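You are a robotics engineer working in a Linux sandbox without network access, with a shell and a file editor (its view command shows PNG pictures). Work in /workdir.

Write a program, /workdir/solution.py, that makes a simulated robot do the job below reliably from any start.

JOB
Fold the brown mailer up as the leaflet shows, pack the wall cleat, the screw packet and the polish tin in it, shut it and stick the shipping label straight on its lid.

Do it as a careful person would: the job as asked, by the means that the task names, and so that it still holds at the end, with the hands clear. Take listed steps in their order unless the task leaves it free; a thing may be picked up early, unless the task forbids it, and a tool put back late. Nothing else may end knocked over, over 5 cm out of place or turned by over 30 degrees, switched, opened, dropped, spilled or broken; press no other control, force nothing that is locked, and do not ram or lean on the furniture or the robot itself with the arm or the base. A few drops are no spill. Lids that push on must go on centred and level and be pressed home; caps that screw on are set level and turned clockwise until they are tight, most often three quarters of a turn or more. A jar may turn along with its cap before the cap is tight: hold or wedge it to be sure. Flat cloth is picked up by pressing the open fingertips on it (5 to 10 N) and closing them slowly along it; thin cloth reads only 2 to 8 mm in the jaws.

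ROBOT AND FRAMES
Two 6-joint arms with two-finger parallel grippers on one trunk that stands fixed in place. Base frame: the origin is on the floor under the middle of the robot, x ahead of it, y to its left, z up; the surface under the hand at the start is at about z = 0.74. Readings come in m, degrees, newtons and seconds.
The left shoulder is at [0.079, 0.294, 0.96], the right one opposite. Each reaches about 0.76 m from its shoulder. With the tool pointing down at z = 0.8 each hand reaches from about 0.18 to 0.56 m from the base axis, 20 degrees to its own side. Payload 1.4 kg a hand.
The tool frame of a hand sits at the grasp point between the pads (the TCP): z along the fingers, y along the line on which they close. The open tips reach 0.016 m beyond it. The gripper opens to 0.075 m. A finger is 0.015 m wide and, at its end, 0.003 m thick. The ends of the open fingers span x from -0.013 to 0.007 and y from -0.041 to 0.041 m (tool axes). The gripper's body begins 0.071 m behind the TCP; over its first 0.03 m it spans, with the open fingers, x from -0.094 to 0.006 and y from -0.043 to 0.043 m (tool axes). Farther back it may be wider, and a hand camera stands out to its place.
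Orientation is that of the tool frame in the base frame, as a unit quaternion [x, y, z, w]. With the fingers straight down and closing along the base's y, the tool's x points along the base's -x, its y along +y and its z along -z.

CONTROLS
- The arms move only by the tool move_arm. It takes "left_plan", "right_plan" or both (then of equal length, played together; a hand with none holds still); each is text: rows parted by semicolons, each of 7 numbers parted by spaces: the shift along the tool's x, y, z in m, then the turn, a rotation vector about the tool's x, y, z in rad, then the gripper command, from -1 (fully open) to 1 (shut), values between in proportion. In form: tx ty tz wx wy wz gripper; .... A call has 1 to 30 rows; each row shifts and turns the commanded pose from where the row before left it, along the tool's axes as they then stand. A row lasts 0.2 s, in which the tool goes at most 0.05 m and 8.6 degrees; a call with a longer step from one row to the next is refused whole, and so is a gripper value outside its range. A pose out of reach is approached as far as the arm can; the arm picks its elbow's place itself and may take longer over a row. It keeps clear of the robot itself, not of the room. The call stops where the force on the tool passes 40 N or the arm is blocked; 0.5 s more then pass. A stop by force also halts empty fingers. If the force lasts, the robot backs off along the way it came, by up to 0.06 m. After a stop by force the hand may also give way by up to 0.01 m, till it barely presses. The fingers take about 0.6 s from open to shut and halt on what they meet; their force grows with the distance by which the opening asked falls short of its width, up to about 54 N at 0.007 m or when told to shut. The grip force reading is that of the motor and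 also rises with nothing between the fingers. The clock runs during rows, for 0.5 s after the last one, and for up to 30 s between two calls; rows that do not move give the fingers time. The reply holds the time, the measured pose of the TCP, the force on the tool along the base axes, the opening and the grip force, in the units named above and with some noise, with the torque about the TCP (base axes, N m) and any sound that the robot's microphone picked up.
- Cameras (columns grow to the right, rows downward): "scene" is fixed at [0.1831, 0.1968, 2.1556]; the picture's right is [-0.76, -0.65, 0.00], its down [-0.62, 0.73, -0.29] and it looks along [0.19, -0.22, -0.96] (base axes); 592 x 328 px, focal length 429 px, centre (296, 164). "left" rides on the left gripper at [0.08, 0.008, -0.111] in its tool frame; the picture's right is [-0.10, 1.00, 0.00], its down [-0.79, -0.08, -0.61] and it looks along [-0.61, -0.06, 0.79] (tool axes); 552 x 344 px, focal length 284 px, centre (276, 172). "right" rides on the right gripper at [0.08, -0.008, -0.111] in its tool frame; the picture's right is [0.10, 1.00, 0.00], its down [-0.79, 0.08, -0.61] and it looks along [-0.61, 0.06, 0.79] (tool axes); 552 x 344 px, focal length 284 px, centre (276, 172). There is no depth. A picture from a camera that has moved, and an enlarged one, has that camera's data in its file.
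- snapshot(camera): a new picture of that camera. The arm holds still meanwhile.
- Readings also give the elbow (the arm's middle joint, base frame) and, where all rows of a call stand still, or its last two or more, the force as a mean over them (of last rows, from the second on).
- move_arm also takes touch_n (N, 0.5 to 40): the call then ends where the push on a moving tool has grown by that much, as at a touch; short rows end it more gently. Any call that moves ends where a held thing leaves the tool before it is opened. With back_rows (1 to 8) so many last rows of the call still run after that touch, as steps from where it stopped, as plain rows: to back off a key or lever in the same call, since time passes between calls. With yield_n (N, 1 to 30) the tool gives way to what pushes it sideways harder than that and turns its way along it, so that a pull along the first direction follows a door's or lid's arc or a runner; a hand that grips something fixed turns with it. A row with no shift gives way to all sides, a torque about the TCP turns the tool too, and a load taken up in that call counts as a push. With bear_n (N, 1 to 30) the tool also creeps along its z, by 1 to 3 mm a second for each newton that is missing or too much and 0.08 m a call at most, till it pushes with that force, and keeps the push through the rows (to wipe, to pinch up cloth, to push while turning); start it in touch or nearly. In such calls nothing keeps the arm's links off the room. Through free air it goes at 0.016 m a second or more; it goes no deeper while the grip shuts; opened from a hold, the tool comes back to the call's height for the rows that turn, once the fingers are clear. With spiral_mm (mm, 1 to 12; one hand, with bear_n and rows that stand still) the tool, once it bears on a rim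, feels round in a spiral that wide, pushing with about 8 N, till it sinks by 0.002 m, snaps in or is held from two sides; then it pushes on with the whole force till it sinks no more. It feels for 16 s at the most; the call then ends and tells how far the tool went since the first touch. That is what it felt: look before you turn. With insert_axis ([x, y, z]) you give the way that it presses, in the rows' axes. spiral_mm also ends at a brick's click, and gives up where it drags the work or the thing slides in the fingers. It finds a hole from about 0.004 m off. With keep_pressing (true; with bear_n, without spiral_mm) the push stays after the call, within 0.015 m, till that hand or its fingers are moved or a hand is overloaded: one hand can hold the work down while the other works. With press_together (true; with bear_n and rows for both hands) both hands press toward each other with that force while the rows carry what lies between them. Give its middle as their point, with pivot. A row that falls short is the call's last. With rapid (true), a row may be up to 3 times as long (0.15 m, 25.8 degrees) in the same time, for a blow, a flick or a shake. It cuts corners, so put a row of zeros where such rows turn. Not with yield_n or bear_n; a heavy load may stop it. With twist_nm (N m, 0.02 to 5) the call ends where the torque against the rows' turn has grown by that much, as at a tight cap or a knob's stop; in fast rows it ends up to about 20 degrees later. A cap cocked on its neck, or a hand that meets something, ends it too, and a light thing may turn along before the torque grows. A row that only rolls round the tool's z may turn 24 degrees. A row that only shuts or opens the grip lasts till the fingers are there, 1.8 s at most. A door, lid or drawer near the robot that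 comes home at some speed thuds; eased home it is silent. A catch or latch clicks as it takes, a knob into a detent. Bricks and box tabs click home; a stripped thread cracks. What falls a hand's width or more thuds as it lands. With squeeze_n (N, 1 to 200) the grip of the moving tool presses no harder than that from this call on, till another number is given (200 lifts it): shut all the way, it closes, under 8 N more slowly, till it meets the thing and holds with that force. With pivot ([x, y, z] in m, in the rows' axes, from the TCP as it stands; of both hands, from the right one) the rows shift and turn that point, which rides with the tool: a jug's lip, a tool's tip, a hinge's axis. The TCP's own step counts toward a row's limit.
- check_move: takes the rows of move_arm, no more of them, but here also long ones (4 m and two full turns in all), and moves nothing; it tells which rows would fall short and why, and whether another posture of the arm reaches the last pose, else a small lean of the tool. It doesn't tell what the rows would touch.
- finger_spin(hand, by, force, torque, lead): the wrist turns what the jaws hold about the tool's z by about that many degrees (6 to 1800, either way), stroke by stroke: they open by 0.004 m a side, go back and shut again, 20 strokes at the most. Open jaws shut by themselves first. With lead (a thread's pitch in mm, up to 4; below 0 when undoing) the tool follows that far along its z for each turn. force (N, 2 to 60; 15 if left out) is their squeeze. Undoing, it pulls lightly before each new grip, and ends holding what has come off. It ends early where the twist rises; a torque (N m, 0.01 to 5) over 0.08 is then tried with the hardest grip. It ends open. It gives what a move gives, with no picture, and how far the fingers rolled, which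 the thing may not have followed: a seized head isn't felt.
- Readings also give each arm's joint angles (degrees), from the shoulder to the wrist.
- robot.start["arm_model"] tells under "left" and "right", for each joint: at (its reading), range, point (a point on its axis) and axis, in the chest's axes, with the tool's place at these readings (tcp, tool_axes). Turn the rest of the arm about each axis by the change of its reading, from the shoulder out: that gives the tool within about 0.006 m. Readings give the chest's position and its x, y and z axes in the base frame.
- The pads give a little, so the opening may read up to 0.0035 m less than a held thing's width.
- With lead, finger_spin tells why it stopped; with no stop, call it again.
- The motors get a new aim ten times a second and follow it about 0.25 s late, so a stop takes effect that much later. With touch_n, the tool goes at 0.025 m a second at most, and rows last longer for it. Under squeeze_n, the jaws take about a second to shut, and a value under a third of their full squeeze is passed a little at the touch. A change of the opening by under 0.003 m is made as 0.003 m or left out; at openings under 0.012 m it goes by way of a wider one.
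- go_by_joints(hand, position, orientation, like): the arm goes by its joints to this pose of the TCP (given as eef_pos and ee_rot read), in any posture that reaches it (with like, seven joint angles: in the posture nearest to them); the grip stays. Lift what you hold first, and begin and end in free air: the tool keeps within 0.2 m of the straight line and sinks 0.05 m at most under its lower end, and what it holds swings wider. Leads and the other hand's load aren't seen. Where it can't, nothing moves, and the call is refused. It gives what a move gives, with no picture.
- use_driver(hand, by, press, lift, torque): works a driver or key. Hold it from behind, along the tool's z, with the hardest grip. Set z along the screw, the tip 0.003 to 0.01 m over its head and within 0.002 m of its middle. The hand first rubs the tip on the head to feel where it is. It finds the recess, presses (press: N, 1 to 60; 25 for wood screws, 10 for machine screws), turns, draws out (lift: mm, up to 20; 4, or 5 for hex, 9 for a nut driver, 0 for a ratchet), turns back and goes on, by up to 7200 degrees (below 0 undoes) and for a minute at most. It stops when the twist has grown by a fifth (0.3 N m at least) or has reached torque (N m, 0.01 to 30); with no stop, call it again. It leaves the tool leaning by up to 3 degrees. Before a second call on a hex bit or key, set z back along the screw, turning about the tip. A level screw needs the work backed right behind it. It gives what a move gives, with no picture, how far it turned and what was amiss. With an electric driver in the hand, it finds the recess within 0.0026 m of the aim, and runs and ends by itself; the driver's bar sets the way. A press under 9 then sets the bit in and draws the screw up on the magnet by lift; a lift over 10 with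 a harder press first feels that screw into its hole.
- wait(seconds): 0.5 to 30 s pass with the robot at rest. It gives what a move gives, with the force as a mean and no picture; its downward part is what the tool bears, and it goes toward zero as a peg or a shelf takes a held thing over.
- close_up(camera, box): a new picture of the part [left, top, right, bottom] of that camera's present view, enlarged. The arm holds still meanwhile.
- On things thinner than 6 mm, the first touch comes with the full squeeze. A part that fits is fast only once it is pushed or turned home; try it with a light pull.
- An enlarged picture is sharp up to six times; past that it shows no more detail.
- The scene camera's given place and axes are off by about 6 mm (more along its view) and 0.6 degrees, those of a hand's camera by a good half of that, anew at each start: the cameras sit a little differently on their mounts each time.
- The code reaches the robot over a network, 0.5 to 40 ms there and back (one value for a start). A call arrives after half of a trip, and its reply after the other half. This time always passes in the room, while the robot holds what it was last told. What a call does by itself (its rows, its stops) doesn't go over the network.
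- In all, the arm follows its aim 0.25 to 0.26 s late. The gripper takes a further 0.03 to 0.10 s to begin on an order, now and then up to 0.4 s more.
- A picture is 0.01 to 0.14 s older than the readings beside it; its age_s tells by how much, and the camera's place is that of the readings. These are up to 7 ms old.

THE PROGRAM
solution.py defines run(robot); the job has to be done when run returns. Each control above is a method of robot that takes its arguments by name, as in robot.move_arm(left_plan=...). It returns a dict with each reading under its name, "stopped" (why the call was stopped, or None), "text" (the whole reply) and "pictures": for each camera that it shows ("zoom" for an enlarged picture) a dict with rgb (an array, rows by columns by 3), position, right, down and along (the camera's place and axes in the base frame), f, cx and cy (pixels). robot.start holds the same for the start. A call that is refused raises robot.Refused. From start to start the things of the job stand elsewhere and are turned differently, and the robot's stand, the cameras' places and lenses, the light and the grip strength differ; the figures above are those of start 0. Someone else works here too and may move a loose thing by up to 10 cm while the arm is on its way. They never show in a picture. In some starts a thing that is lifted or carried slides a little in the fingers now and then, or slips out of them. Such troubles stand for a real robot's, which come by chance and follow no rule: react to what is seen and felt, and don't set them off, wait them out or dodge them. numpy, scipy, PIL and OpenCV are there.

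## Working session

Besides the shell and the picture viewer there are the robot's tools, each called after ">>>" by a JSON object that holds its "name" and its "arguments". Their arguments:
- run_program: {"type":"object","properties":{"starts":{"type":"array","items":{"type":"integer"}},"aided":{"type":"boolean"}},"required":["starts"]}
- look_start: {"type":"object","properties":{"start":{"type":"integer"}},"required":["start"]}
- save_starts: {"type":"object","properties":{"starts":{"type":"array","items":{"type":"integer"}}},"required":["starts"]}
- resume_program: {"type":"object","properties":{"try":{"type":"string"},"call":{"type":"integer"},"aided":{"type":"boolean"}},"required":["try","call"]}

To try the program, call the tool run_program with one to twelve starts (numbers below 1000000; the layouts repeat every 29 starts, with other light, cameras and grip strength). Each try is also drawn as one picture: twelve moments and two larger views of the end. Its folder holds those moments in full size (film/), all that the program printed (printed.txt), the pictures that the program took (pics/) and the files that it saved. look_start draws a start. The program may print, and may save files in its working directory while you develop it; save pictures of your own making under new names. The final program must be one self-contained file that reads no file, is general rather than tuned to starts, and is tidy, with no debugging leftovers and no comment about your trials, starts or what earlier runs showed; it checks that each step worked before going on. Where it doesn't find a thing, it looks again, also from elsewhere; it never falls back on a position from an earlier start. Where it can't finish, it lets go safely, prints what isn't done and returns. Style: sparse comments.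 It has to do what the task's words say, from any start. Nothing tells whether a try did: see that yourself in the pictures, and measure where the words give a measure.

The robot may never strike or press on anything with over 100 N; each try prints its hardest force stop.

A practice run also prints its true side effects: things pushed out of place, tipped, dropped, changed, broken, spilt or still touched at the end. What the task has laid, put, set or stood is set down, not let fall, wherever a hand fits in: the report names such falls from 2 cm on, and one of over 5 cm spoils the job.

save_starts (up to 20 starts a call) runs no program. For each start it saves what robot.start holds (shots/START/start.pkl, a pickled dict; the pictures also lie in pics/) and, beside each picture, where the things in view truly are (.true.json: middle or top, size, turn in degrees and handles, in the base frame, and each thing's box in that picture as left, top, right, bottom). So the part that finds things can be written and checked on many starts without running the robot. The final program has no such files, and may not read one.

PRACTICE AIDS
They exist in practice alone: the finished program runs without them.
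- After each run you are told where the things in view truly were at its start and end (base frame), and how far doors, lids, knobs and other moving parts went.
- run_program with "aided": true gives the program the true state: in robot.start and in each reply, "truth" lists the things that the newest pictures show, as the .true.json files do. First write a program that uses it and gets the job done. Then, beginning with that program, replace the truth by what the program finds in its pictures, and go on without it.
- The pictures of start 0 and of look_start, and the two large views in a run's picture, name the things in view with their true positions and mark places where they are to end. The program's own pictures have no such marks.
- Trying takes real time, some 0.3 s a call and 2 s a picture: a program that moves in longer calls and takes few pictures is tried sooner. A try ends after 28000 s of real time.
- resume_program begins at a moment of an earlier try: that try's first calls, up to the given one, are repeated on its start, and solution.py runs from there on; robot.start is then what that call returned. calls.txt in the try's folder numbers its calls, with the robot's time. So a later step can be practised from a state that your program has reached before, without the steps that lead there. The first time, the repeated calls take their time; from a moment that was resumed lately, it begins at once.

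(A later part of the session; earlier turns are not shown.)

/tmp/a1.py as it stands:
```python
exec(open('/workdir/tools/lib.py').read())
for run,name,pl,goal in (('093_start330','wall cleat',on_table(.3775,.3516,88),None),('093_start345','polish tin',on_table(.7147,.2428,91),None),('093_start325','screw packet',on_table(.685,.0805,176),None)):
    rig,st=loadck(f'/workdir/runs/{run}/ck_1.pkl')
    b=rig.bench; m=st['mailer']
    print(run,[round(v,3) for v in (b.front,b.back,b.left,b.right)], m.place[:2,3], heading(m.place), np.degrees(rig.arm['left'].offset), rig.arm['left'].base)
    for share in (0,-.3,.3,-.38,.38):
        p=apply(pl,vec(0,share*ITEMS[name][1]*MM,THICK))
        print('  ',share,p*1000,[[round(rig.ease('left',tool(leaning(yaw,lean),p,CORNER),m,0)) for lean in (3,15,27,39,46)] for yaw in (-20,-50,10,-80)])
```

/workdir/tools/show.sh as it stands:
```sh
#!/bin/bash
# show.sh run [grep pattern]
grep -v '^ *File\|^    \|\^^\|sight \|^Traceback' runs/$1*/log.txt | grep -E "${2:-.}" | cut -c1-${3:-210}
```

```bash
cd /workdir && cat src/d_xlabel.py; cat tools/sub.py; cat tools/reach.py | head -60
```

```text
LABEL = vec(92, 100) * MM
FEEDER = vec((-60, -31), (60, -31), (60, 91), (-60, 91)) * MM
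FEEDER_TOP = TABLE + 0.075


def rectangle(size):
    return vec((-1, -1), (1, -1), (1, 1), (-1, 1)) * size / 2


def unprinted(view, at):
    """The picture's brightness with fine print at this place wiped out."""
    width = 2 * int(4 * MM * view.f / norm(at - view.T[:3, 3])) + 3
    return cv2.morphologyEx(view.light, cv2.MORPH_CLOSE, np.ones((width, width), np.uint8))


def find_label(view, bench):
    """Best match for a white, printed label on a dark feeder on the mat: its pose, with y into the feeder."""
    step, half = 3 * MM, 46
    low = vec(bench.front, bench.right) - half * step
    pixels = view.project(grid(low, vec(bench.back, (bench.left + bench.right) / 2) + half * step, step, FEEDER_TOP))
    light = np.log(view.sample(view.light, pixels, 60) + 10).astype(np.float32)
    white = cv2.morphologyEx(light, cv2.MORPH_CLOSE, np.ones((5, 5), np.uint8))
    green = view.sample(view.green, pixels, 0) > 0.06
    grey = ~green & (view.sample(view.warm, pixels, 1) < 0.09)

    def mean(image, shape):
        return cv2.matchTemplate(np.float32(image), shape / shape.sum(), cv2.TM_CCORR)

    best = (-np.inf, None)
    for yaw in range(-134, -45, 4):
        label, body, both, around = (stencil(outlines, yaw, step, half) for outlines in (
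            [rectangle(LABEL - 0.006)], [FEEDER * 0.95], [rectangle(LABEL + 0.008)], [FEEDER * 1.25]))
        rest = body * (1 - both)
        match = ((mean(white, label) - mean(white, rest)) * np.minimum(mean(white - light, label) / 0.08, 1)
                 * mean(grey, label) * mean(grey, rest) ** 2 * mean(green, around * (1 - body) * (1 - both)))
        _, score, _, spot = cv2.minMaxLoc(match)
        if score > best[0]:
            best = (score, pose(turn(EZ, yaw), (*(low + (vec(*spot) + half) * step), FEEDER_TOP)))
    return best[1]


def fit_label(views, start, sd, spans=(8, 4, 2, 1.5)):
    """Fits a flat label's pose to its edges (spans in mm); also the share of the edges that fit."""
    corners = flat(rectangle(LABEL))
    points = np.concatenate([np.linspace(a, b, 22)[1:-1] for a, b in zip(corners, np.roll(corners, -1, 0))])
    out = np.repeat([-EY, EX, EY, -EX], 20, 0)
    images = [unprinted(view, start[:3, 3]) for view in views]
    x = np.zeros(6)
    for span in spans:
        T, found = start @ nudge(x * sd), []
        for view, image in zip(views, images):
            s = np.arange(-span - 1, span + 1.01, 0.25)
            line = view.sample(image, view.project(apply(T, points[:, None] + s[:, None] * MM * out[:, None])))
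            drop = np.nan_to_num(line[:, :-8] - line[:, 8:]).clip(0)
            peak = (drop * (drop > 0.7 * drop.max(1)[:, None])) ** 2
            offset = peak @ s[4:-4] / (peak.sum(1) + 1e-9)
            ok = drop.max(1) > 0.1 * np.nan_to_num(line).max(1) + 1
            found.append((view, view.rays(view.project(apply(T, points + offset[:, None] * MM * out)))[ok], ok))

        def misfit(x):
            back, r = inv(start @ nudge(x * sd)), []
            for view, rays, ok in found:
                eye, d = apply(back, view.T[:3, 3]), rays @ back[:3, :3].T
                r.append(((eye - d * eye[2] / d[:, 2:] - points[ok]) * out[ok]).sum(1) / MM)
            return np.concatenate(r)

        x = least_squares(lambda x: np.r_[misfit(x) / (0.2 * span), x], x, loss='cauchy').x
    return start @ nudge(x * sd), (np.abs(misfit(x)) < 1.2).sum() / len(points) / len(views)


class Bench:
    """The free part of the table, up to the leaflet's foot, and the label on its feeder."""

    def __init__(self, views):
        step, low = 5 * MM, vec(0.1, -0.95)
        ground = grid(low, (1.15, 0.75), step, TABLE)
        mat, paper = np.zeros(ground.shape[:2], bool), np.ones(ground.shape[:2], bool)
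        for view in views:
            pixels = view.project(ground)
            mat |= view.sample(view.green, pixels, 0) > 0.07
            paper &= (view.sample(view.light, pixels, 0) > 1.35 * MAT.mean()) & (view.sample(view.warm, pixels, 1) < 0.08)
        mat = cv2.morphologyEx(np.uint8(mat), cv2.MORPH_OPEN, np.ones((3, 3), np.uint8))
        x, y = ground[..., 0], ground[..., 1]
        mat &= np.abs(y - (y * mat).sum() / (mat.sum() + 1)) < 0.65
        xs, ys = x[0, mat.sum(0) > 15], y[mat.sum(1) > 15, 0]
        if len(xs) < 50 or len(ys) < 50:
            raise Trouble('the table is not to be seen')
        self.front, self.right, self.left = xs[0], ys[0], ys[-1]
        paper &= (x > self.front + 0.35) & (x < xs[-1]) & (y > self.right + 0.02) & (y < self.left - 0.02)
        count, parts, stats, _ = cv2.connectedComponentsWithStats(np.uint8(paper))
        self.back = x[parts == 1 + stats[1:, cv2.CC_STAT_AREA].argmax()].min() if count > 1 else xs[-1]
        self.label, self.items, self.sightings = None, {}, {}

    def holds(self, place):
        return self.front - 0.02 < place[0, 3] < self.back + 0.2 and self.right < place[1, 3] < self.left + 0.02

    def clearance(self, centres, radii):
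        """The least room between spheres and the feeder, the leaflet and what stands on either side of the table."""
        x, y, z = centres.T
        rooms = [self.back + 0.35 * (z - TABLE) - x, y - self.right + 0.025,
                 np.max([self.left + 0.05 - y, self.front - 0.02 - x, z - np.where(x > 0.55, 1.0, 0.89)], 0)]
        if self.label is not None:
            p = apply(inv(self.label), centres)
            rooms.append(np.hypot(distance_to(FEEDER, p[:, :2]), p[:, 2].clip(0)))
        return (np.min(rooms, 0) - radii).min()
def sub(p,*pairs):
    p='/workdir/src/'+p; s=open(p).read()
    for a,b in pairs:
        assert s.count(a)==1,(p,a,s.count(a)); s=s.replace(a,b)
    open(p,'w').write(s)
def between(p,a,b,new):
    p='/workdir/src/'+p; s=open(p).read(); i=s.index(a); j=s.index(b,i) if b else len(s)
    open(p,'w').write(s[:i]+new+s[j:])
exec(open('/workdir/tools/lib.py').read())
expect_layers=lambda *a:None
class Quick(Dry):
    def play(s,tracks,**o):
        s.n+=1
        for k in range(max(map(len,tracks.values()))):
            for h,t in tracks.items():
                s.aim[h]=t[k][0]; r=s.arm[h].room(t[k][0])
                if r<s.worst.get(h,(99,))[0]:
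                    q=np.degrees(s.arm[h].inverse(t[k][0])[0]); lim=np.degrees(s.arm[h].limits); d=np.r_[q-lim[:,0],lim[:,1]-q]; j=int(d.argmin())
                    s.worst[h]=(r,s.n,('-+'[j//6]+str(j%6)) if abs(d[j]-r)<0.01 else 'far')
        s.clicks+=1
D=Quick(); D.clicks=0
def dry(f):
    D.aim={h:parked(h) for h in HANDS}; D.grip=dict.fromkeys(HANDS,-1.0); D.worst={}; D.n=0; f(D)
    return ' '.join('%s%3.0f@%-2d%-3s'%(h[0],*D.worst[h]) for h in HANDS if h in D.worst)
EARS={'left back ear':90,'right back ear':90}
UP=EARS|{'back':45,'front':85}
LIDDED=FORMED|{'left wing':93,'right wing':93}
F=Dry(quiet=True); F.clicks=0
_p=Dry.play
def _play2(s,tracks,**o):
    before=dict(s.worst); _p(s,tracks,**o); s.clicks=getattr(s,'clicks',0)+1
    for k,v in s.worst.items():
        if v!=before.get(k): s.at[k]=s.n
Dry.play=_play2
def full(f,m=None,skip=(),lim=26):
    F.aim={h:parked(h) for h in HANDS}; F.grip=dict.fromkeys(HANDS,-1.0); F.worst={}; F.at={}; F.n=0; F.m=m; F.skip=skip; f(F)
    return ' '.join('%s=%.0f@%d'%(k,v,F.at[k]) for k,v in F.worst.items() if v<(12.5 if 'room' in k else lim))
Flap.beyond=lambda s:-3
```

```bash
cd /workdir && python3 /tmp/a1.py; ls runs/093_start345/pics | head -40; tools/show.sh 093_start345 '.' 200 | tail -30; tools/show.sh 093_start325 '.' 200 | tail -40
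```

```text
093_start330 [np.float64(0.26), np.float64(0.755), np.float64(0.35), np.float64(-0.525)] [ 0.5 -0.1] 62.37613630090608 [ 0.3 -0.1  0.2  3.3  1.6 -1.4] [0.1 0.3 1. ]
   0 [377.5 351.6 756. ] [[-4, -14, -16, -18, -21], [-27, -49, -65, -63, -62], [-12, -9, -5, -1, 2], [-27, -49, -75, -94, -100]]
   -0.3 [416.5 350.2 756. ] [[-3, -12, -19, -24, -26], [-27, -49, -64, -80, -87], [-11, -8, -4, 1, 3], [-27, -49, -75, -92, -100]]
   0.3 [338.5 353.  756. ] [[-5, -5, -13, -19, -23], [-27, -40, -46, -42, -44], [-14, -10, -6, -2, 1], [-27, -49, -75, -95, -94]]
   -0.38 [426.9 349.9 756. ] [[-2, -12, -19, -24, -26], [-27, -49, -64, -80, -90], [-11, -7, -3, 1, 4], [-27, -49, -75, -92, -100]]
   0.38 [328.1 353.3 756. ] [[-5, -6, -13, -20, -23], [-27, -33, -37, -39, -44], [-14, -11, -7, -2, 0], [-27, -49, -75, -84, -84]]
093_start345 [np.float64(0.26), np.float64(0.765), np.float64(0.44), np.float64(-0.48)] [0.4 0. ] -86.52634591045673 [-0.5 -0.   0.1  1.1 -2.4 -3.4] [0.1 0.3 1. ]
   0 [714.7 242.8 756. ] [[-257, -170, -89, -19, 29], [-242, -177, -118, -65, -38], [-257, -170, -89, -19, 29], [-216, -191, -172, -159, -153]]
   -0.3 [730.3 243.1 756. ] [[-284, -195, -112, -40, 22], [-269, -203, -142, -88, -60], [-284, -195, -112, -40, 23], [-242, -217, -198, -184, -178]]
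   0.3 [699.1 242.5 756. ] [[-231, -145, -67, 31, 29], [-216, -153, -95, -43, -17], [-231, -145, -67, 31, 29], [-190, -166, -147, -134, -129]]
   -0.38 [734.5 243.1 756. ] [[-292, -202, -118, -46, 12], [-276, -210, -148, -94, -66], [-292, -201, -118, -45, 13], [-249, -224, -204, -190, -185]]
   0.38 [694.9 242.5 756. ] [[-224, -139, -61, 38, 29], [-209, -146, -89, -38, 7], [-224, -139, -61, 38, 29], [-184, -160, -141, -128, -123]]
093_start325 [np.float64(0.31), np.float64(0.79), np.float64(0.34), np.float64(-0.58)] [ 0.4 -0. ] -122.72609506075422 [-0.6  0.1  0.  -2.9 -1.6  0.6] [0.1 0.3 1. ]
   0 [685.   80.5 756. ] [[-269, -177, -93, -20, 29], [-260, -181, -109, -45, 5], [-261, -181, -107, -42, 11], [-239, -193, -152, -117, -98]]
   -0.3 [686.5 101.4 756. ] [[-259, -169, -86, 0, 29], [-250, -174, -103, -40, 14], [-253, -172, -98, -33, 29], [-228, -185, -147, -115, -98]]
   0.3 [683.5  59.6 756. ] [[-279, -187, -102, -28, 29], [-272, -191, -116, -50, -17], [-270, -191, -118, -53, -21], [-250, -202, -158, -120, -100]]
   -0.38 [686.9 107.  756. ] [[-257, -167, -84, 5, 29], [-248, -172, -101, -39, 16], [-251, -170, -96, -30, 29], [-226, -183, -146, -114, -98]]
   0.38 [683.1  54.  756. ] [[-282, -190, -105, -31, 29], [-275, -193, -118, -52, -18], [-273, -194, -121, -56, -24], [-253, -204, -160, -121, -101]]
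000_left.json
000_left.png
000_right.json
000_right.png
000_scene.json
000_scene.png
002_scene.json
002_scene.png
004_scene.json
004_scene.png
005_zoom.json
005_zoom.png
007_left.json
007_left.png
010_left.json
010_left.png
012_left.json
012_left.png
015_left.json
015_left.png
017_left.json
017_left.png
019_left.json
019_left.png
022_left.json
022_left.png
024_left.json
024_left.png
028_right.json
028_right.png
030_right.json
030_right.png
033_right.json
033_right.png
035_right.json
035_right.png
038_right.json
038_right.png
040_right.json
040_right.png
[155]   sh tin 0.85 [714.8 242.9] 105 | [714. 242. 748.] -8.0
[156] seen [357.8  16.6] -86.5 0.92 | (359 16 -86 0) 
[156] stage polish tin [-60.   0.   0.]
Looking again, as the left hand does not reach the polish tin
[159]    cleat 0.93 [362.  357.7] 8 | [365. 352. 748.] -171.0
[159]   packet 0.93 [556.3 248. ] 178 | [556. 248. 748.] -1.00
[159]   sh tin 0.86 [714.7 242.9] 91 | [714. 242. 748.] -8.0
[160] seen [357.8  16.6] -86.5 0.91 | (359 16 -86 0) 
[160] stage polish tin [-60.   0.   0.]
Looking again, as the left hand does not reach the polish tin
[163]    cleat 0.93 [362.1 357.6] 9 | [365. 352. 748.] -171.0
[163]   packet 0.90 [556.2 247.9] 179 | [556. 248. 748.] -1.00
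[163]   sh tin 0.86 [714.7 242.9] 91 | [714. 242. 748.] -8.0
[164] seen [357.8  16.6] -86.5 0.92 | (359 16 -86 0) 
[164] stage polish tin [-60.   0.   0.]
Looking again, as the left hand does not reach the polish tin
[167]    cleat 0.93 [362.1 357.7] 9 | [365. 352. 748.] -171.0
[167]   packet 0.92 [555.9 247.8] 179 | [556. 248. 748.] -1.00
[167]   sh tin 0.86 [714.7 242.9] 91 | [714. 242. 748.] -8.0
[168] seen [357.8  16.6] -86.5 0.92 | (359 16 -86 0) 
[168] stage polish tin [-60.   0.   0.]
Looking again, as the left hand does not reach the polish tin
[171]    cleat 0.93 [362.  357.7] 9 | [365. 352. 748.] -171.0
[171]   packet 0.93 [556.1 247.9] 178 | [556. 248. 748.] -1.00
[171]   sh tin 0.86 [714.7 242.9] 91 | [714. 242. 748.] -8.0
[172] seen [357.8  16.6] -86.5 0.92 | (359 16 -86 0) 
[172] stage polish tin [-60.   0.   0.]
Looking again, as the left hand does not reach the polish tin
<run_path>.Trouble: the flat mailer does not get to where it can be folded
(359 16 -86 0) 
[149] stage screw packet [-120.  180.    0.]
Looking again, as the left hand does not reach the screw packet
[152]    cleat 0.96 [376.8 310.7] 91 | [381. 306. 748.] 91.0
[152]   packet 0.93 [685.   80.5] 176 | [686.  80. 748.] -4.0
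[152]   sh tin 0.88 [487.  297.8] 90 | [492. 293. 748.] -19.0
[153] seen [437.6 -43.1] -122.7 0.89 | (439 -43 -123 0) 
[153] stage screw packet [-120.  180.    0.]
Looking again, as the left hand does not reach the screw packet
[156]    cleat 0.96 [376.9 310.7] 91 | [381. 306. 748.] 91.0
[156]   packet 0.93 [684.9  80.5] 176 | [686.  80. 748.] -4.0
[156]   sh tin 0.87 [487.2 297.9] 100 | [492. 293. 748.] -19.0
[157] seen [437.6 -43.1] -122.7 0.91 | (439 -43 -123 0) 
[157] stage screw packet [-120.  180.    0.]
Looking again, as the left hand does not reach the screw packet
[160]    cleat 0.96 [376.8 310.7] 91 | [381. 306. 748.] 91.0
[160]   packet 0.93 [684.9  80.5] 176 | [686.  80. 748.] -4.0
[160]   sh tin 0.88 [487.  297.9] 97 | [492. 293. 748.] -19.0
[161] seen [437.6 -43.1] -122.7 0.88 | (439 -43 -123 0) 
[161] stage screw packet [-120.  180.    0.]
Looking again, as the left hand does not reach the screw packet
[164]    cleat 0.96 [376.7 310.6] 91 | [381. 306. 748.] 91.0
[164]   packet 0.93 [684.9  80.6] 176 | [686.  80. 748.] -4.0
[164]   sh tin 0.88 [487.2 297.9] 98 | [492. 293. 748.] -19.0
[165] seen [437.6 -43. ] -122.7 0.91 | (439 -43 -123 0) 
[165] stage screw packet [-120.  180.    0.]
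Looking again, as the left hand does not reach the screw packet
[168]    cleat 0.96 [376.7 310.6] 91 | [381. 306. 748.] 91.0
[168]   packet 0.92 [684.9  80.5] 176 | [686.  80. 748.] -4.0
[168]   sh tin 0.88 [487.1 297.9] 96 | [492. 293. 748.] -19.0
[169] seen [437.6 -43.1] -122.7 0.89 | (439 -43 -123 0) 
[169] stage screw packet [-120.  180.    0.]
Looking again, as the left hand does not reach the screw packet
[172]    cleat 0.96 [376.7 310.6] 91 | [381. 306. 748.] 91.0
[172]   packet 0.93 [684.9  80.5] 176 | [686.  80. 748.] -4.0
[172]   sh tin 0.88 [487.1 297.8] 97 | [492. 293. 748.] -19.0
[173] seen [437.6 -43.1] -122.7 0.91 | (439 -43 -123 0) 
[173] stage screw packet [-120.  180.    0.]
Looking again, as the left hand does not reach the screw packet
<run_path>.Trouble: the flat mailer does not get to where it can be folded
(439 -43 -123 0) 
```

```bash
cd /workdir && for d in runs/09[0-3]_start* runs/08[78]_start*; do grep -A6 -E 'stage' $d/log.txt 2>/dev/null | grep -B3 -A5 -E 'shove .*\] 39' | cut -c1-150 | sed "s|^|$(basename $d) |" | grep -E 'stage|shove|end' ; done | head -50
```

```text
090_start16 [68] stage screw packet [-80.  40.   0.]
090_start16 [76] shove 5 5 [ 0.6 -0.2 -1.9] [-8.9  1.6  8.6] 39 [ 0.3 -0.8 -3.2]
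090_start16 [77]   end [ 1.3  1.7 -2.5] [ 5.6 -2.3  5.6] [600.3 242.8] 149.2
090_start17 [46] stage screw packet [-20.  60.   0.]
090_start17 [53] shove 4 4 [ 0.8 -0.7 -2. ] [-7.1  4.   7.4] 39 [ 0.3 -0.1 -2.7]
090_start17 [54]   end [ 5.6  6.  -2.7] [ 4.4 -4.9  6.3] [610.1  53.6] 62.1
090_start17 [60] stage polish tin [-40.   0.   0.]
090_start17 [67] shove 3 3 [-0.9  0.2 -3.5] [-5.3  1.1  6.5] 39 [ 1.  -0.5 -2.3]
090_start17 [68]   end [-3.  -0.2 -4. ] [ 5.7 -0.4  6.1] [617.9 187.8] 84.6
090_start17 [74] stage wall cleat [380. 202.]
092_start17 [46] stage screw packet [-20.  60.   0.]
092_start17 [53] shove 4 [ 0.2 -1.3 -2.1] [-6.7  3.7  7.6] 39 [ 0.6 -0.2 -2.5]
092_start17 [54]   end [ 5.6  6.8 -2.5] [ 0.5 -3.5  5.9]
092_start17 [60] stage polish tin [-40.   0.   0.]
092_start17 [67] shove 3 [-1.2  0.1 -3.8] [ 0.1 -0.2  7.2] 39 [ 1.3 -0.3 -2.1]
092_start17 [68]   end [-3.5 -0.6 -3.9] [ 7.1 -1.4  5. ]
092_start17 [74] stage wall cleat [380. 202.]
093_start327 [50] stage screw packet [-60.  40.   0.]
093_start327 [56] shove 4 [-0.2 -0.   0.5] [-2.4  0.5  1.9] 39
093_start327 [57]   end [24.1 -5.3 -1.1] [ 5.3 -1.9  3.5] ["left joints allow a turn about the tool's z of: [100.0, -130.0]"]
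093_start336 [46] stage screw packet [-20.  60.   0.]
093_start336 [53] shove 4 [ 2.4 -1.3  4.8] [-8.8  5.8  2.1] 39
093_start336 [54]   end [20.3 -7.5 -1.7] [ 3.4 -4.9  4.5] ["left joints allow a turn about the tool's z of: [120.0, -110.0]"]
093_start336 [61] stage screw packet [ 0. 40.  0.]
093_start336 [67] shove 3 [0.5 0.3 1.1] [-0.4 -0.2  3. ] 39
093_start336 [68]   end [15.  -3.9 -2.1] [ 3.6 -2.3  3.4] ["left joints allow a turn about the tool's z of: [120.0, -110.0]"]
093_start336 [75] stage screw packet [-40.   0.   0.]
093_start336 [81] shove 3 [-0.1 -0.1 -0.2] [-1.2  1.   1.5] 39
093_start336 [82]   end [14.2 -5.9 -1.8] [2.7 0.7 2.5] ["left joints allow a turn about the tool's z of: [120.0, -110.0]"]
093_start345 [64] stage screw packet [-80.  80.   0.]
093_start345 [70] shove 7 [ 0.5 -0.7  0.9] [-0.8  0.6  2.4] 39
093_start345 [71]   end [27.4 -6.   0.1] [ 5.3 -1.6  3.9] ["left joints allow a turn about the tool's z of: [110.0, -130.0]"]
093_start346 [94] stage screw packet [-100.  100.    0.]
093_start346 [99] shove 7 [-0.7  0.7  1.2] [-3.4  0.5  2.2] 39
093_start346 [100]   end [ 42.8 -12.1  -3.4] [2.2 0.  9.2] ["left joints allow a turn about the tool's z of: [100.0, -140.0]"]
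087_start17 [46] stage screw packet [-20.  60.   0.]
087_start17 [51] shove 4 4 [ 0.5 -0.6 -2.2] [-2.2  1.5  9.1] 39 [ 0.  -1.5 -2.5]
087_start17 [52]   end [ 6.7  6.8 -2.6] [ 4.2 -5.4  5.5] [609.6  53.4] 60.2
087_start17 [58] stage polish tin [-40.   0.   0.]
087_start17 [63] shove 3 3 [-1.9  0.4 -3.4] [-7.1  1.4  6. ] 39 [ 0.8 -0.  -1.6]
087_start17 [64]   end [-3.8  0.3 -4. ] [5.3 0.  6. ] [619.6 183.1] 144.4
087_start6 [83] stage screw packet [-120.  180.    0.]
087_start6 [88] shove 12 12 [ 2.5 -0.1 -1.6] [-5.5  1.9  7. ] 39 [-0.2 -0.7 -3.5]
087_start6 [90]   end [-18.2   8.7 -16.3] [ 6.3  0.1 -2. ] [566.  258.1] 173.0
087_start6 [96] stage screw packet [-120.  180.    0.]
087_start6 [106] shove 12 12 [ -9.4   3.  -15.8] [-6.1  2.4  3.7] 39 [ 0.1 -1.2 -9.1]
087_start6 [108]   end [ -9.6   5.  -16.5] [ 5.1 -3.6 -0.3] [566.  258.1] 173.0
087_start6 [114] stage screw packet [-120.  200.    0.]
087_start6 [123] shove 11 11 [-3.1  0.5 -6.7] [ 0.3 -0.1  9.1] 39 [ 3.3 -2.7 -9. ]
087_start6 [124]   end [-11.    6.5 -16.4] [ 6.3 -1.2  0.6] [573.  276.3] 173.1
```

View /workdir/runs/093_start345/pics/002_scene.png

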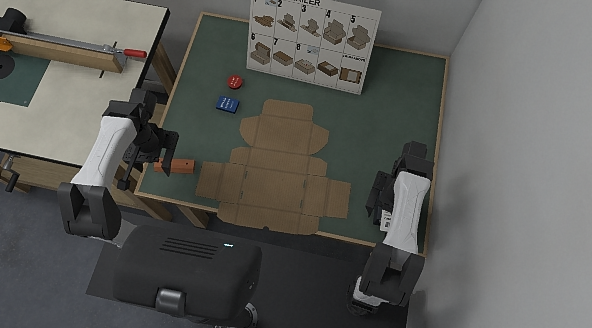

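```bash
cd /workdir && grep -h STOPPED runs/09[0-3]_start*/log.txt runs/08[78]_start*/log.txt | cut -c1-260 | sort | uniq -c | sort -rn | head -20; tools/show.sh 093_start324 '.' 170 | grep -B12 -A14 STOPPED | head -70
```

```text
      1   [99] STOPPED stopped in row 7 (left hand): the force on the tool passed its limit at 40 N (the readings are from after the stop); the commanded pose is now the measured one
      1   [99] STOPPED stopped in row 3 (left hand): the force on the tool passed its limit at 61 N (the readings are from after the stop); the commanded pose is now the measured one
      1   [98] STOPPED stopped in row 3 (left hand): the force on the tool passed its limit at 40 N (the readings are from after the stop); the commanded pose is now the measured one
      1   [731] STOPPED stopped in row 6 (right hand): the held thing left the tool; the commanded pose is now the measured one
      1   [637] STOPPED stopped in row 7 (right hand): the held thing left the tool; the commanded pose is now the measured one
      1   [578] STOPPED stopped in row 7 (left hand): the force on the tool passed its limit at 40 N (the readings are from after the stop); the commanded pose is now the measured one
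      1   [548] STOPPED stopped in row 8 (right hand): the force on the tool passed its limit at 40 N (the readings are from after the stop); the commanded pose is now the measured one
      1   [547] STOPPED stopped in row 4 (left hand): the force on the tool passed its limit at 52 N (the readings are from after the stop); the commanded pose is now the measured one
      1   [540] STOPPED stopped in row 8 (right hand): the force on the tool passed its limit at 52 N (the readings are from after the stop); the commanded pose is now the measured one
      1   [540] STOPPED stopped in row 2 (right hand): the force on the tool passed its limit at 40 N (the readings are from after the stop); the commanded pose is now the measured one
      1   [532] STOPPED stopped in row 8 (right hand): the force on the tool passed its limit at 48 N (the readings are from after the stop); the commanded pose is now the measured one
      1   [526] STOPPED stopped in row 4 (left hand): the force on the tool passed its limit at 47 N (the readings are from after the stop); the commanded pose is now the measured one
      1   [524] STOPPED stopped in row 8 (right hand): the force on the tool passed its limit at 40 N (the readings are from after the stop); the commanded pose is now the measured one
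      1   [521] STOPPED stopped in row 3 (right hand): the force on the tool passed its limit at 50 N (the readings are from after the stop); the commanded pose is now the measured one
      1   [512] STOPPED stopped in row 5 (left hand): the held thing left the tool; the commanded pose is now the measured one
      1   [505] STOPPED stopped in row 4 (left hand): the force on the tool passed its limit at 45 N (the readings are from after the stop); the commanded pose is now the measured one
      1   [500] STOPPED stopped in row 3 (right hand): the force on the tool passed its limit at 52 N (the readings are from after the stop); the commanded pose is now the measured one
      1   [488] STOPPED stopped in row 4 (right hand): the held thing left the tool; the commanded pose is now the measured one
      1   [484] STOPPED stopped in row 4 (left hand): the force on the tool passed its limit at 45 N (the readings are from after the stop); the commanded pose is now the measured one
      1   [478] STOPPED stopped in row 3 (right hand): the force on the tool passed its limit at 48 N (the readings are from after the stop); the commanded pose is now the measured one
[91] set [0.2 0.4 3.7] [-0.9  0.7  1.8]
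[96]    cleat 0.94 [329.2 407.9] 90 | [332. 407. 748.] -90.0
[96]   packet 0.89 [576.1 277.7] 173 | [583. 277. 748.] -8.0
[96]   sh tin 0.87 [476.7 386.6] 97 | [479. 386. 748.] 123.0
[97] seen [538.  -93.7] 79.8 0.87 | (538 -93 80 0) 
[97] stage screw packet [310. 337.]
[99]   packet 0.96 [581.7 277.4] 171 | [583. 277. 748.] -8.0
[101]   lower 12 [-0.8 -0.5 13. ] [-6.7  0.9  1.3] -0.07
[102]   lower 7 [ 0.7 -0.2  9.4] [-1.8  0.5  2.1] -0.06
[103]   lower 3 [0.4 0.1 5.7] [-0.8  0.5  1.7] -0.02
[106] low [-1.3 -0.3 -2. ] [ 3.9 -0.6  5.8]
[107] held 47.4
  [109] STOPPED stopped in row 7 (left hand): the held thing left the tool; the commanded pose is now the measured one
Looking again, as stopped in row 7 (left hand): the held thing left the tool; the commanded pose is now the measured one
[116]    cleat 0.94 [328.3 408.8] 90 | [332. 407. 748.] -90.0
[116]   packet 0.89 [494.8 296. ] 16 | [500. 293. 748.] 17.0
[116]   sh tin 0.87 [474.8 387.9] 88 | [479. 386. 748.] 123.0
[117] seen [538.  -93.7] 79.8 0.89 | (538 -93 80 0) 
[117] stage screw packet [310. 337.]
[119]   packet 0.97 [499.1 294.1] 16 | [500. 293. 748.] 17.0
[122]   lower 12 [ 1.4 -1.1 14. ] [-0.2  0.7  1.9] -0.03
[123]   lower 7 [ 0.9 -1.   9.2] [-0.3  0.5  2.1] -0.05
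[124]   lower 3 [ 0.9 -1.2  5. ] [-4.7  0.7  1.4] -0.01
[128] low [ 0.6 -1.4 -2.9] [-6.5  0.1  6.7]
[129] held 47.4
[133] set [-0.6  0.7  3.9] [-1.3  0.3  2.6]
[138]    cleat 0.94 [328.7 407.9] 90 | [332. 407. 748.] -90.0
--
[556] seen [391.   -6.2] -90.8 0.73 front=86 | (391 -5 -91 0) Lfe=-12 Rbe=90 Rfe=-12
[559]   held r [ 52.9 -59.3   0.8] [ 0.1 -1.4 16.2] w0.0 
[561]   behind l [ 153.2 -101.1   41.7] [-0.3 -0.2  2.4] w20.1 
[562]   90 l [116.  -53.   44.4] [-2.5  3.8  0.8] w59.7 
[563]   150 l [ 76.  -60.5  40.9] [-0.4  3.   0.6] w18.4 
[564]   shut l [ 74.7 -64.5  39.5] [ 3.5 -1.7  0.1] w7.7 
[565]   open l [ 74.4 -57.7  41.5] [-4.9  2.4  0.9] w21.8 
[566]   free l [119.3 -51.3 101.8] [ 3.9 -1.6 -0.2] w50.0 
[570] seen [392.  -9.] -93.7 0.61 | (391 -7 -94 0) Lfe=91 Rbe=90 Rfe=-12
[574]   held l [ 54.2 -59.2   0.8] [ 1.1  0.7 17.9] w0.0 
[576]   behind r [ 151.6 -101.2   39.9] [0.  0.2 2.8] w20.1 
[577]   90 r [113.9 -54.   42.1] [-2.9 -3.1  0.8] w59.8 
  [578] STOPPED stopped in row 7 (left hand): the force on the tool passed its limit at 40 N (the readings are from after the stop); the commanded pose is now the measure
Looking again, as stopped in row 7 (left hand): the force on the tool passed its limit at 40 N (the readings are from after the stop); the commanded pose is now the measu
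[588] seen [392.6  -2.3] -99.2 0.24 | (379 -2 -99 38) Lfe=91 Rbe=90 Rfe=90
[592]   held l [ 45.2 -57.4  16.6] [-3.3  3.5 19.9] w0.0 
[594]   behind r [ 152.  -100.    39.4] [-0.1  0.5  2.4] w20.6 
[595]   90 r [130.5 -57.   42.2] [ -7.  -10.6  17.1] w60.2 
[596]   150 r [ 81.1 -45.6  40.3] [ 0.9 -6.6  4.4] w20.6 
[597]   shut r [ 79.7 -46.5  40.9] [ 7.3 -4.4  6. ] w14.5 
Looking again, as the right hand has not got the front ear flat on its wall
[606] seen [371.6  -5. ] -94.8 0.19 | (357 -21 -94 36) Lfe=91 Rbe=90 Rfe=103
[611]   held l [ 67.8 -65.6   0.7] [0.6 5.3 8. ] w0.0 
[613]   behind r [ 152.8 -100.8   37.9] [ 0.1 -0.6  2. ] w20.1 
[614]   90 r [137.2 -85.5  37.2] [-11.4  -6.8   6.8] w59.5 
[615]   150 r [ 78.  -65.2  38.3] [-2.8 -2.8  0.5] w19.4 
[616]   shut r [ 73.9 -66.   38. ] [ 2.7  1.3 -2. ] w0.0 
```

```bash
cd /workdir && for d in runs/09[0-3]_start* runs/08[78]_start*; do n=$(grep -c 'STOPPED.*force' $d/log.txt 2>/dev/null); [ "$n" != "0" ] && echo "$(basename $d): $(grep 'STOPPED.*force' $d/log.txt | sed -E 's/.*\[([0-9]+)\].*\((left|right) hand.*at ([0-9]+) N.*/\1\2:\3/' | tr '\n' ' ') | $(grep -E '^CK' $d/log.txt | awk '{printf "%s:%s ",$2,$3}')"; done
```

```text
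090_start11: 134left:40 161left:40  | 1:46 
090_start14: 242right:47 248right:53 254right:46 260right:48  | 1:46 2:143 3:201 
090_start17: 238right:43 299right:40 394right:47 470left:40 474left:40 524right:40 532right:48 540right:52 548right:40  | 1:42 2:168 3:226 
090_start18: 193right:53 199right:49  | 1:46 2:106 3:165 
090_start19: 204right:46 210right:47 235left:43  | 1:46 2:120 3:178 
090_start4: 233right:47  | 1:46 2:111 3:194 
090_start7: 217right:44 242left:45  | 1:46 2:104 3:162 
091_start11: 99left:61 120left:50 141left:52 162left:50 183left:48 204left:61 225left:49 226left:40 247left:42 290right:40 316left:45 337left:50 358left:45 379left:46 400left:46 421left:43 442left:49 463left:46 484left:45 505left:45 526left:47 547left:52  | 1:46 
091_start5: 105right:48 126right:49 146right:48 167right:47 188right:52 209right:50 230right:46 251right:53 272right:46 293right:48 312right:40 333right:49 354right:51 375right:48 396right:50 415right:40 436right:54 457right:50 478right:48 500right:52 521right:50 540right:40  | 1:49 
091_start8: 98left:40  | 1:46 2:412 
092_start4: 166left:48  | 1:46 2:114 3:197 4:294 
092_start5: 450right:40  | 1:49 2:235 3:294 
093_start323: 226left:46  | 1:46 2:172 3:254 4:341 5:406 6:484 7:542 8:566 9:622 
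093_start324: 578left:40  | 1:54 2:444 3:502 
093_start343: 281right:40  | 1:46 2:149 3:207 4:260 
087_start20: 306left:44  | 1:49 2:138 3:191 4:247 5:297 
087_start4: 193left:52 217right:41 304right:40  | 1:46 2:146 3:198 
088_start11: 451left:40  | 1:46 2:325 3:384 4:430 
088_start17: 401left:40 416left:40 431left:41  | 1:42 2:149 3:207 4:253 5:306 6:386 
088_start2: 99left:40  | 1:46 2:159 3:217 4:262 5:319 6:401 7:457 8:482 9:595 
```

```bash
cd /workdir && tools/show.sh 093_start323 '.' 170 | grep -B10 -A8 'STOPPED.*force' | head -40;  tools/show.sh 093_start343 '.' 170 | grep -B12 -A22 'STOPPED.*force' | head -50
```

```text
[205]   free r [ 95.6 100.1  96.6] [ 0.5  1.2 -2.2] w33.5 
[207] seen [282.3   1.3] -88.8 0.71 Rbe=93 | (282 2 -89 0) Lbe=91
[211]   swing12 r [103.8  55.8  43.9] [4.  1.8 0.8] w2.1 
[212]   swing24 r [103.8  46.2  44.3] [ 3.8 -0.5 11.6] w2.1 
[213]   swing36 r [103.7  37.1  42.8] [-0.9 -1.9 23.2] w2.1 
[214]   swing48 r [105.8  28.6  37.3] [-10.   -2.4  31.7] w2.1 
[218]   lag [-4.5 -1.2 -0. ] [-6.5 -0.2 -0. ]
[219]   lag [-3.4  0.2 -0. ] [-5.6 -1.4 -0. ]
[224]   swing59 l [99.5 44.  52.1] [ 1.4 -1.8 14.7] w2.0 
[225]   swing71 l [100.5  32.8  49.3] [-5.4  1.6 28.3] w2.0 
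  [226] STOPPED stopped in row 3 (left hand): the force on the tool passed its limit at 46 N (the readings are from after the stop); the commanded pose is now the measure
Looking again, as stopped in row 3 (left hand): the force on the tool passed its limit at 46 N (the readings are from after the stop); the commanded pose is now the measu
[231] seen [341.2   9.8] -90.2 0.68 back=30 | (341 11 -90 0) Lbe=88
[235]   swing39 r [104.2  52.   37.5] [3.5 0.7 6.4] w2.0 
[236]   swing48 r [103.9  46.8  35. ] [ 1.7  0.6 10.6] w2.0 
[240]   lag [ 4.1 -0.6  0. ] [1.8 1.1 0. ]
[241]   lag [ 0.5 -0.7 -0. ] [ 1.1  0.4 -0. ]
[245]   swing59 l [98.6 45.9 48.4] [ 3.8 -0.9  6.7] w2.1 
[246]   swing71 l [99.1 36.9 43.1] [-0.7  0.1 11.8] w2.1 
[266]   swing78 r [100.3  36.   47. ] [-2.8 -0.2 11.7] w2.1 
[267]   swing90 r [98.1 31.7 40.6] [-2.7 -0.7  7.5] w2.1 
[268] seen [386.5  -2.2] -84.9 0.77 back=87 | (387 0 -85 0) back=87 front=84 Lbe=89 Rbe=93 Rfe=91
[269]   swing92 r [97.2 31.4 39.6] [-2.3 -0.7  6.8] w2.1 
[270] seen [387.4  -1.9] -84.6 0.77 back=89 | (387 0 -85 0) back=89 front=84 Lbe=89 Rbe=93 Rfe=91
[273]   tilted l [265.   -9.9  10.1] [-0.8 -1.   3.2] w0.0 
[274]   under l [233.5 -12.3   8.1] [ 1.8  3.6 -2.1] w0.0 
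[276]   90 l [110.  -13.3  99.1] [-4.4  3.5  2.6] w71.6 
[277]   168 l [ 89.6 -12.8  79.6] [-3.7  2.5  2.4] w71.8 
[278]   228 l [ 91.6 -12.6  38.1] [-2.1  1.   3.9] w52.2 
  [279] STOPPED stopped in row 4 (left hand): the held thing left the tool; the commanded pose is now the measured one
[279]   250 l [92.8 -8.  28.2] [-0.7 -1.9 -0.8] w22.2 
  [281] STOPPED stopped in row 4 (right hand): the force on the tool passed its limit at 40 N (the readings are from after the stop); the commanded pose is now the measur
Looking again, as stopped in row 4 (right hand): the force on the tool passed its limit at 40 N (the readings are from after the stop); the commanded pose is now the meas
[291] seen [419.4   3.7] -88.2 0.32 back=100 | (396 4 -88 35) front=82 Lfe=89 Linner=57 Louter=50 Ltop=41 Rfe=91
[295] seen [419.7   0. ] -88.3 0.39 back=59 | (396 4 -88 35) front=82 Lfe=89 Linner=57 Louter=50 Ltop=41 Rfe=91
[299]   swing70 r [98.6 44.5 64.3] [ 0.1  0.8 17.9] w1.7 
[300]   swing82 r [92.6 52.4 63.6] [-1.7 -0.2 14. ] w1.7 
[301]   swing90 r [91.5 54.3 63.6] [-1.3 -0.5 11.3] w1.7 
[304] seen [421.2   5.9] -87.4 0.23 back=86 | (398 6 -89 35) back=36 front=82 Lbe=86 Rbe=92 Rfe=91 Router=5
[305]   swing93 r [92.  54.6 63.5] [-0.5 -0.3 13. ] w1.7 
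[308] seen [419.2   5.6] -87.2 0.23 back=85 | (397 6 -89 34) back=34 front=82 Lbe=86 Rbe=93 Rfe=91 Router=5
[309]   swing96 r [91.6 53.3 63.6] [-1.1 -1.  12.4] w1.5 
[312] seen [414.9   5.9] -87.5 0.23 back=84 | (395 6 -89 31) back=32 front=84 Lbe=86 Rbe=93 Rfe=90 Router=5
Looking again, as the back wall does not stand square
[318] seen [417.2  20.1] -89.2 0.35 back=79 | (397 6 -89 33) front=85 Lfe=89 Linner=57 Louter=50 Ltop=41 Rfe=89
[322] seen [417.2   2.6] -89.1 0.38 back=58 | (397 6 -89 33) front=85 Lfe=89 Linner=57 Louter=50 Ltop=41 Rfe=89
[326]   swing69 r [99.2 47.3 64. ] [-1.6 -0.6 17.7] w1.7 
[327]   swing82 r [92.9 53.4 63.4] [-1.9 -0.2 15.4] w1.7 
[328]   swing90 r [92.3 53.1 64. ] [-2.3 -0.5 16.8] w1.7 
[331] seen [413.6   8. ] -88.2 0.23 back=83 | (396 8 -90 30) back=34 front=85 Lbe=86 Rbe=94 Rfe=89 Router=6
[332]   swing94 r [92.  53.  64.2] [ 0.1  0.  11.3] w1.7 
[335] seen [415.3   8.1] -88.1 0.23 back=83 | (396 8 -90 30) back=34 front=85 Lbe=86 Rbe=93 Rfe=89 Router=6
[336]   swing98 r [92.1 50.1 64.8] [-2.3 -0.5 15.5] w1.7 
[339] seen [411.8   8. ] -88.5 0.24 back=83 | (395 9 -90 28) back=33 front=85 Lbe=86 Rbe=93 Rfe=88 Router=6
```

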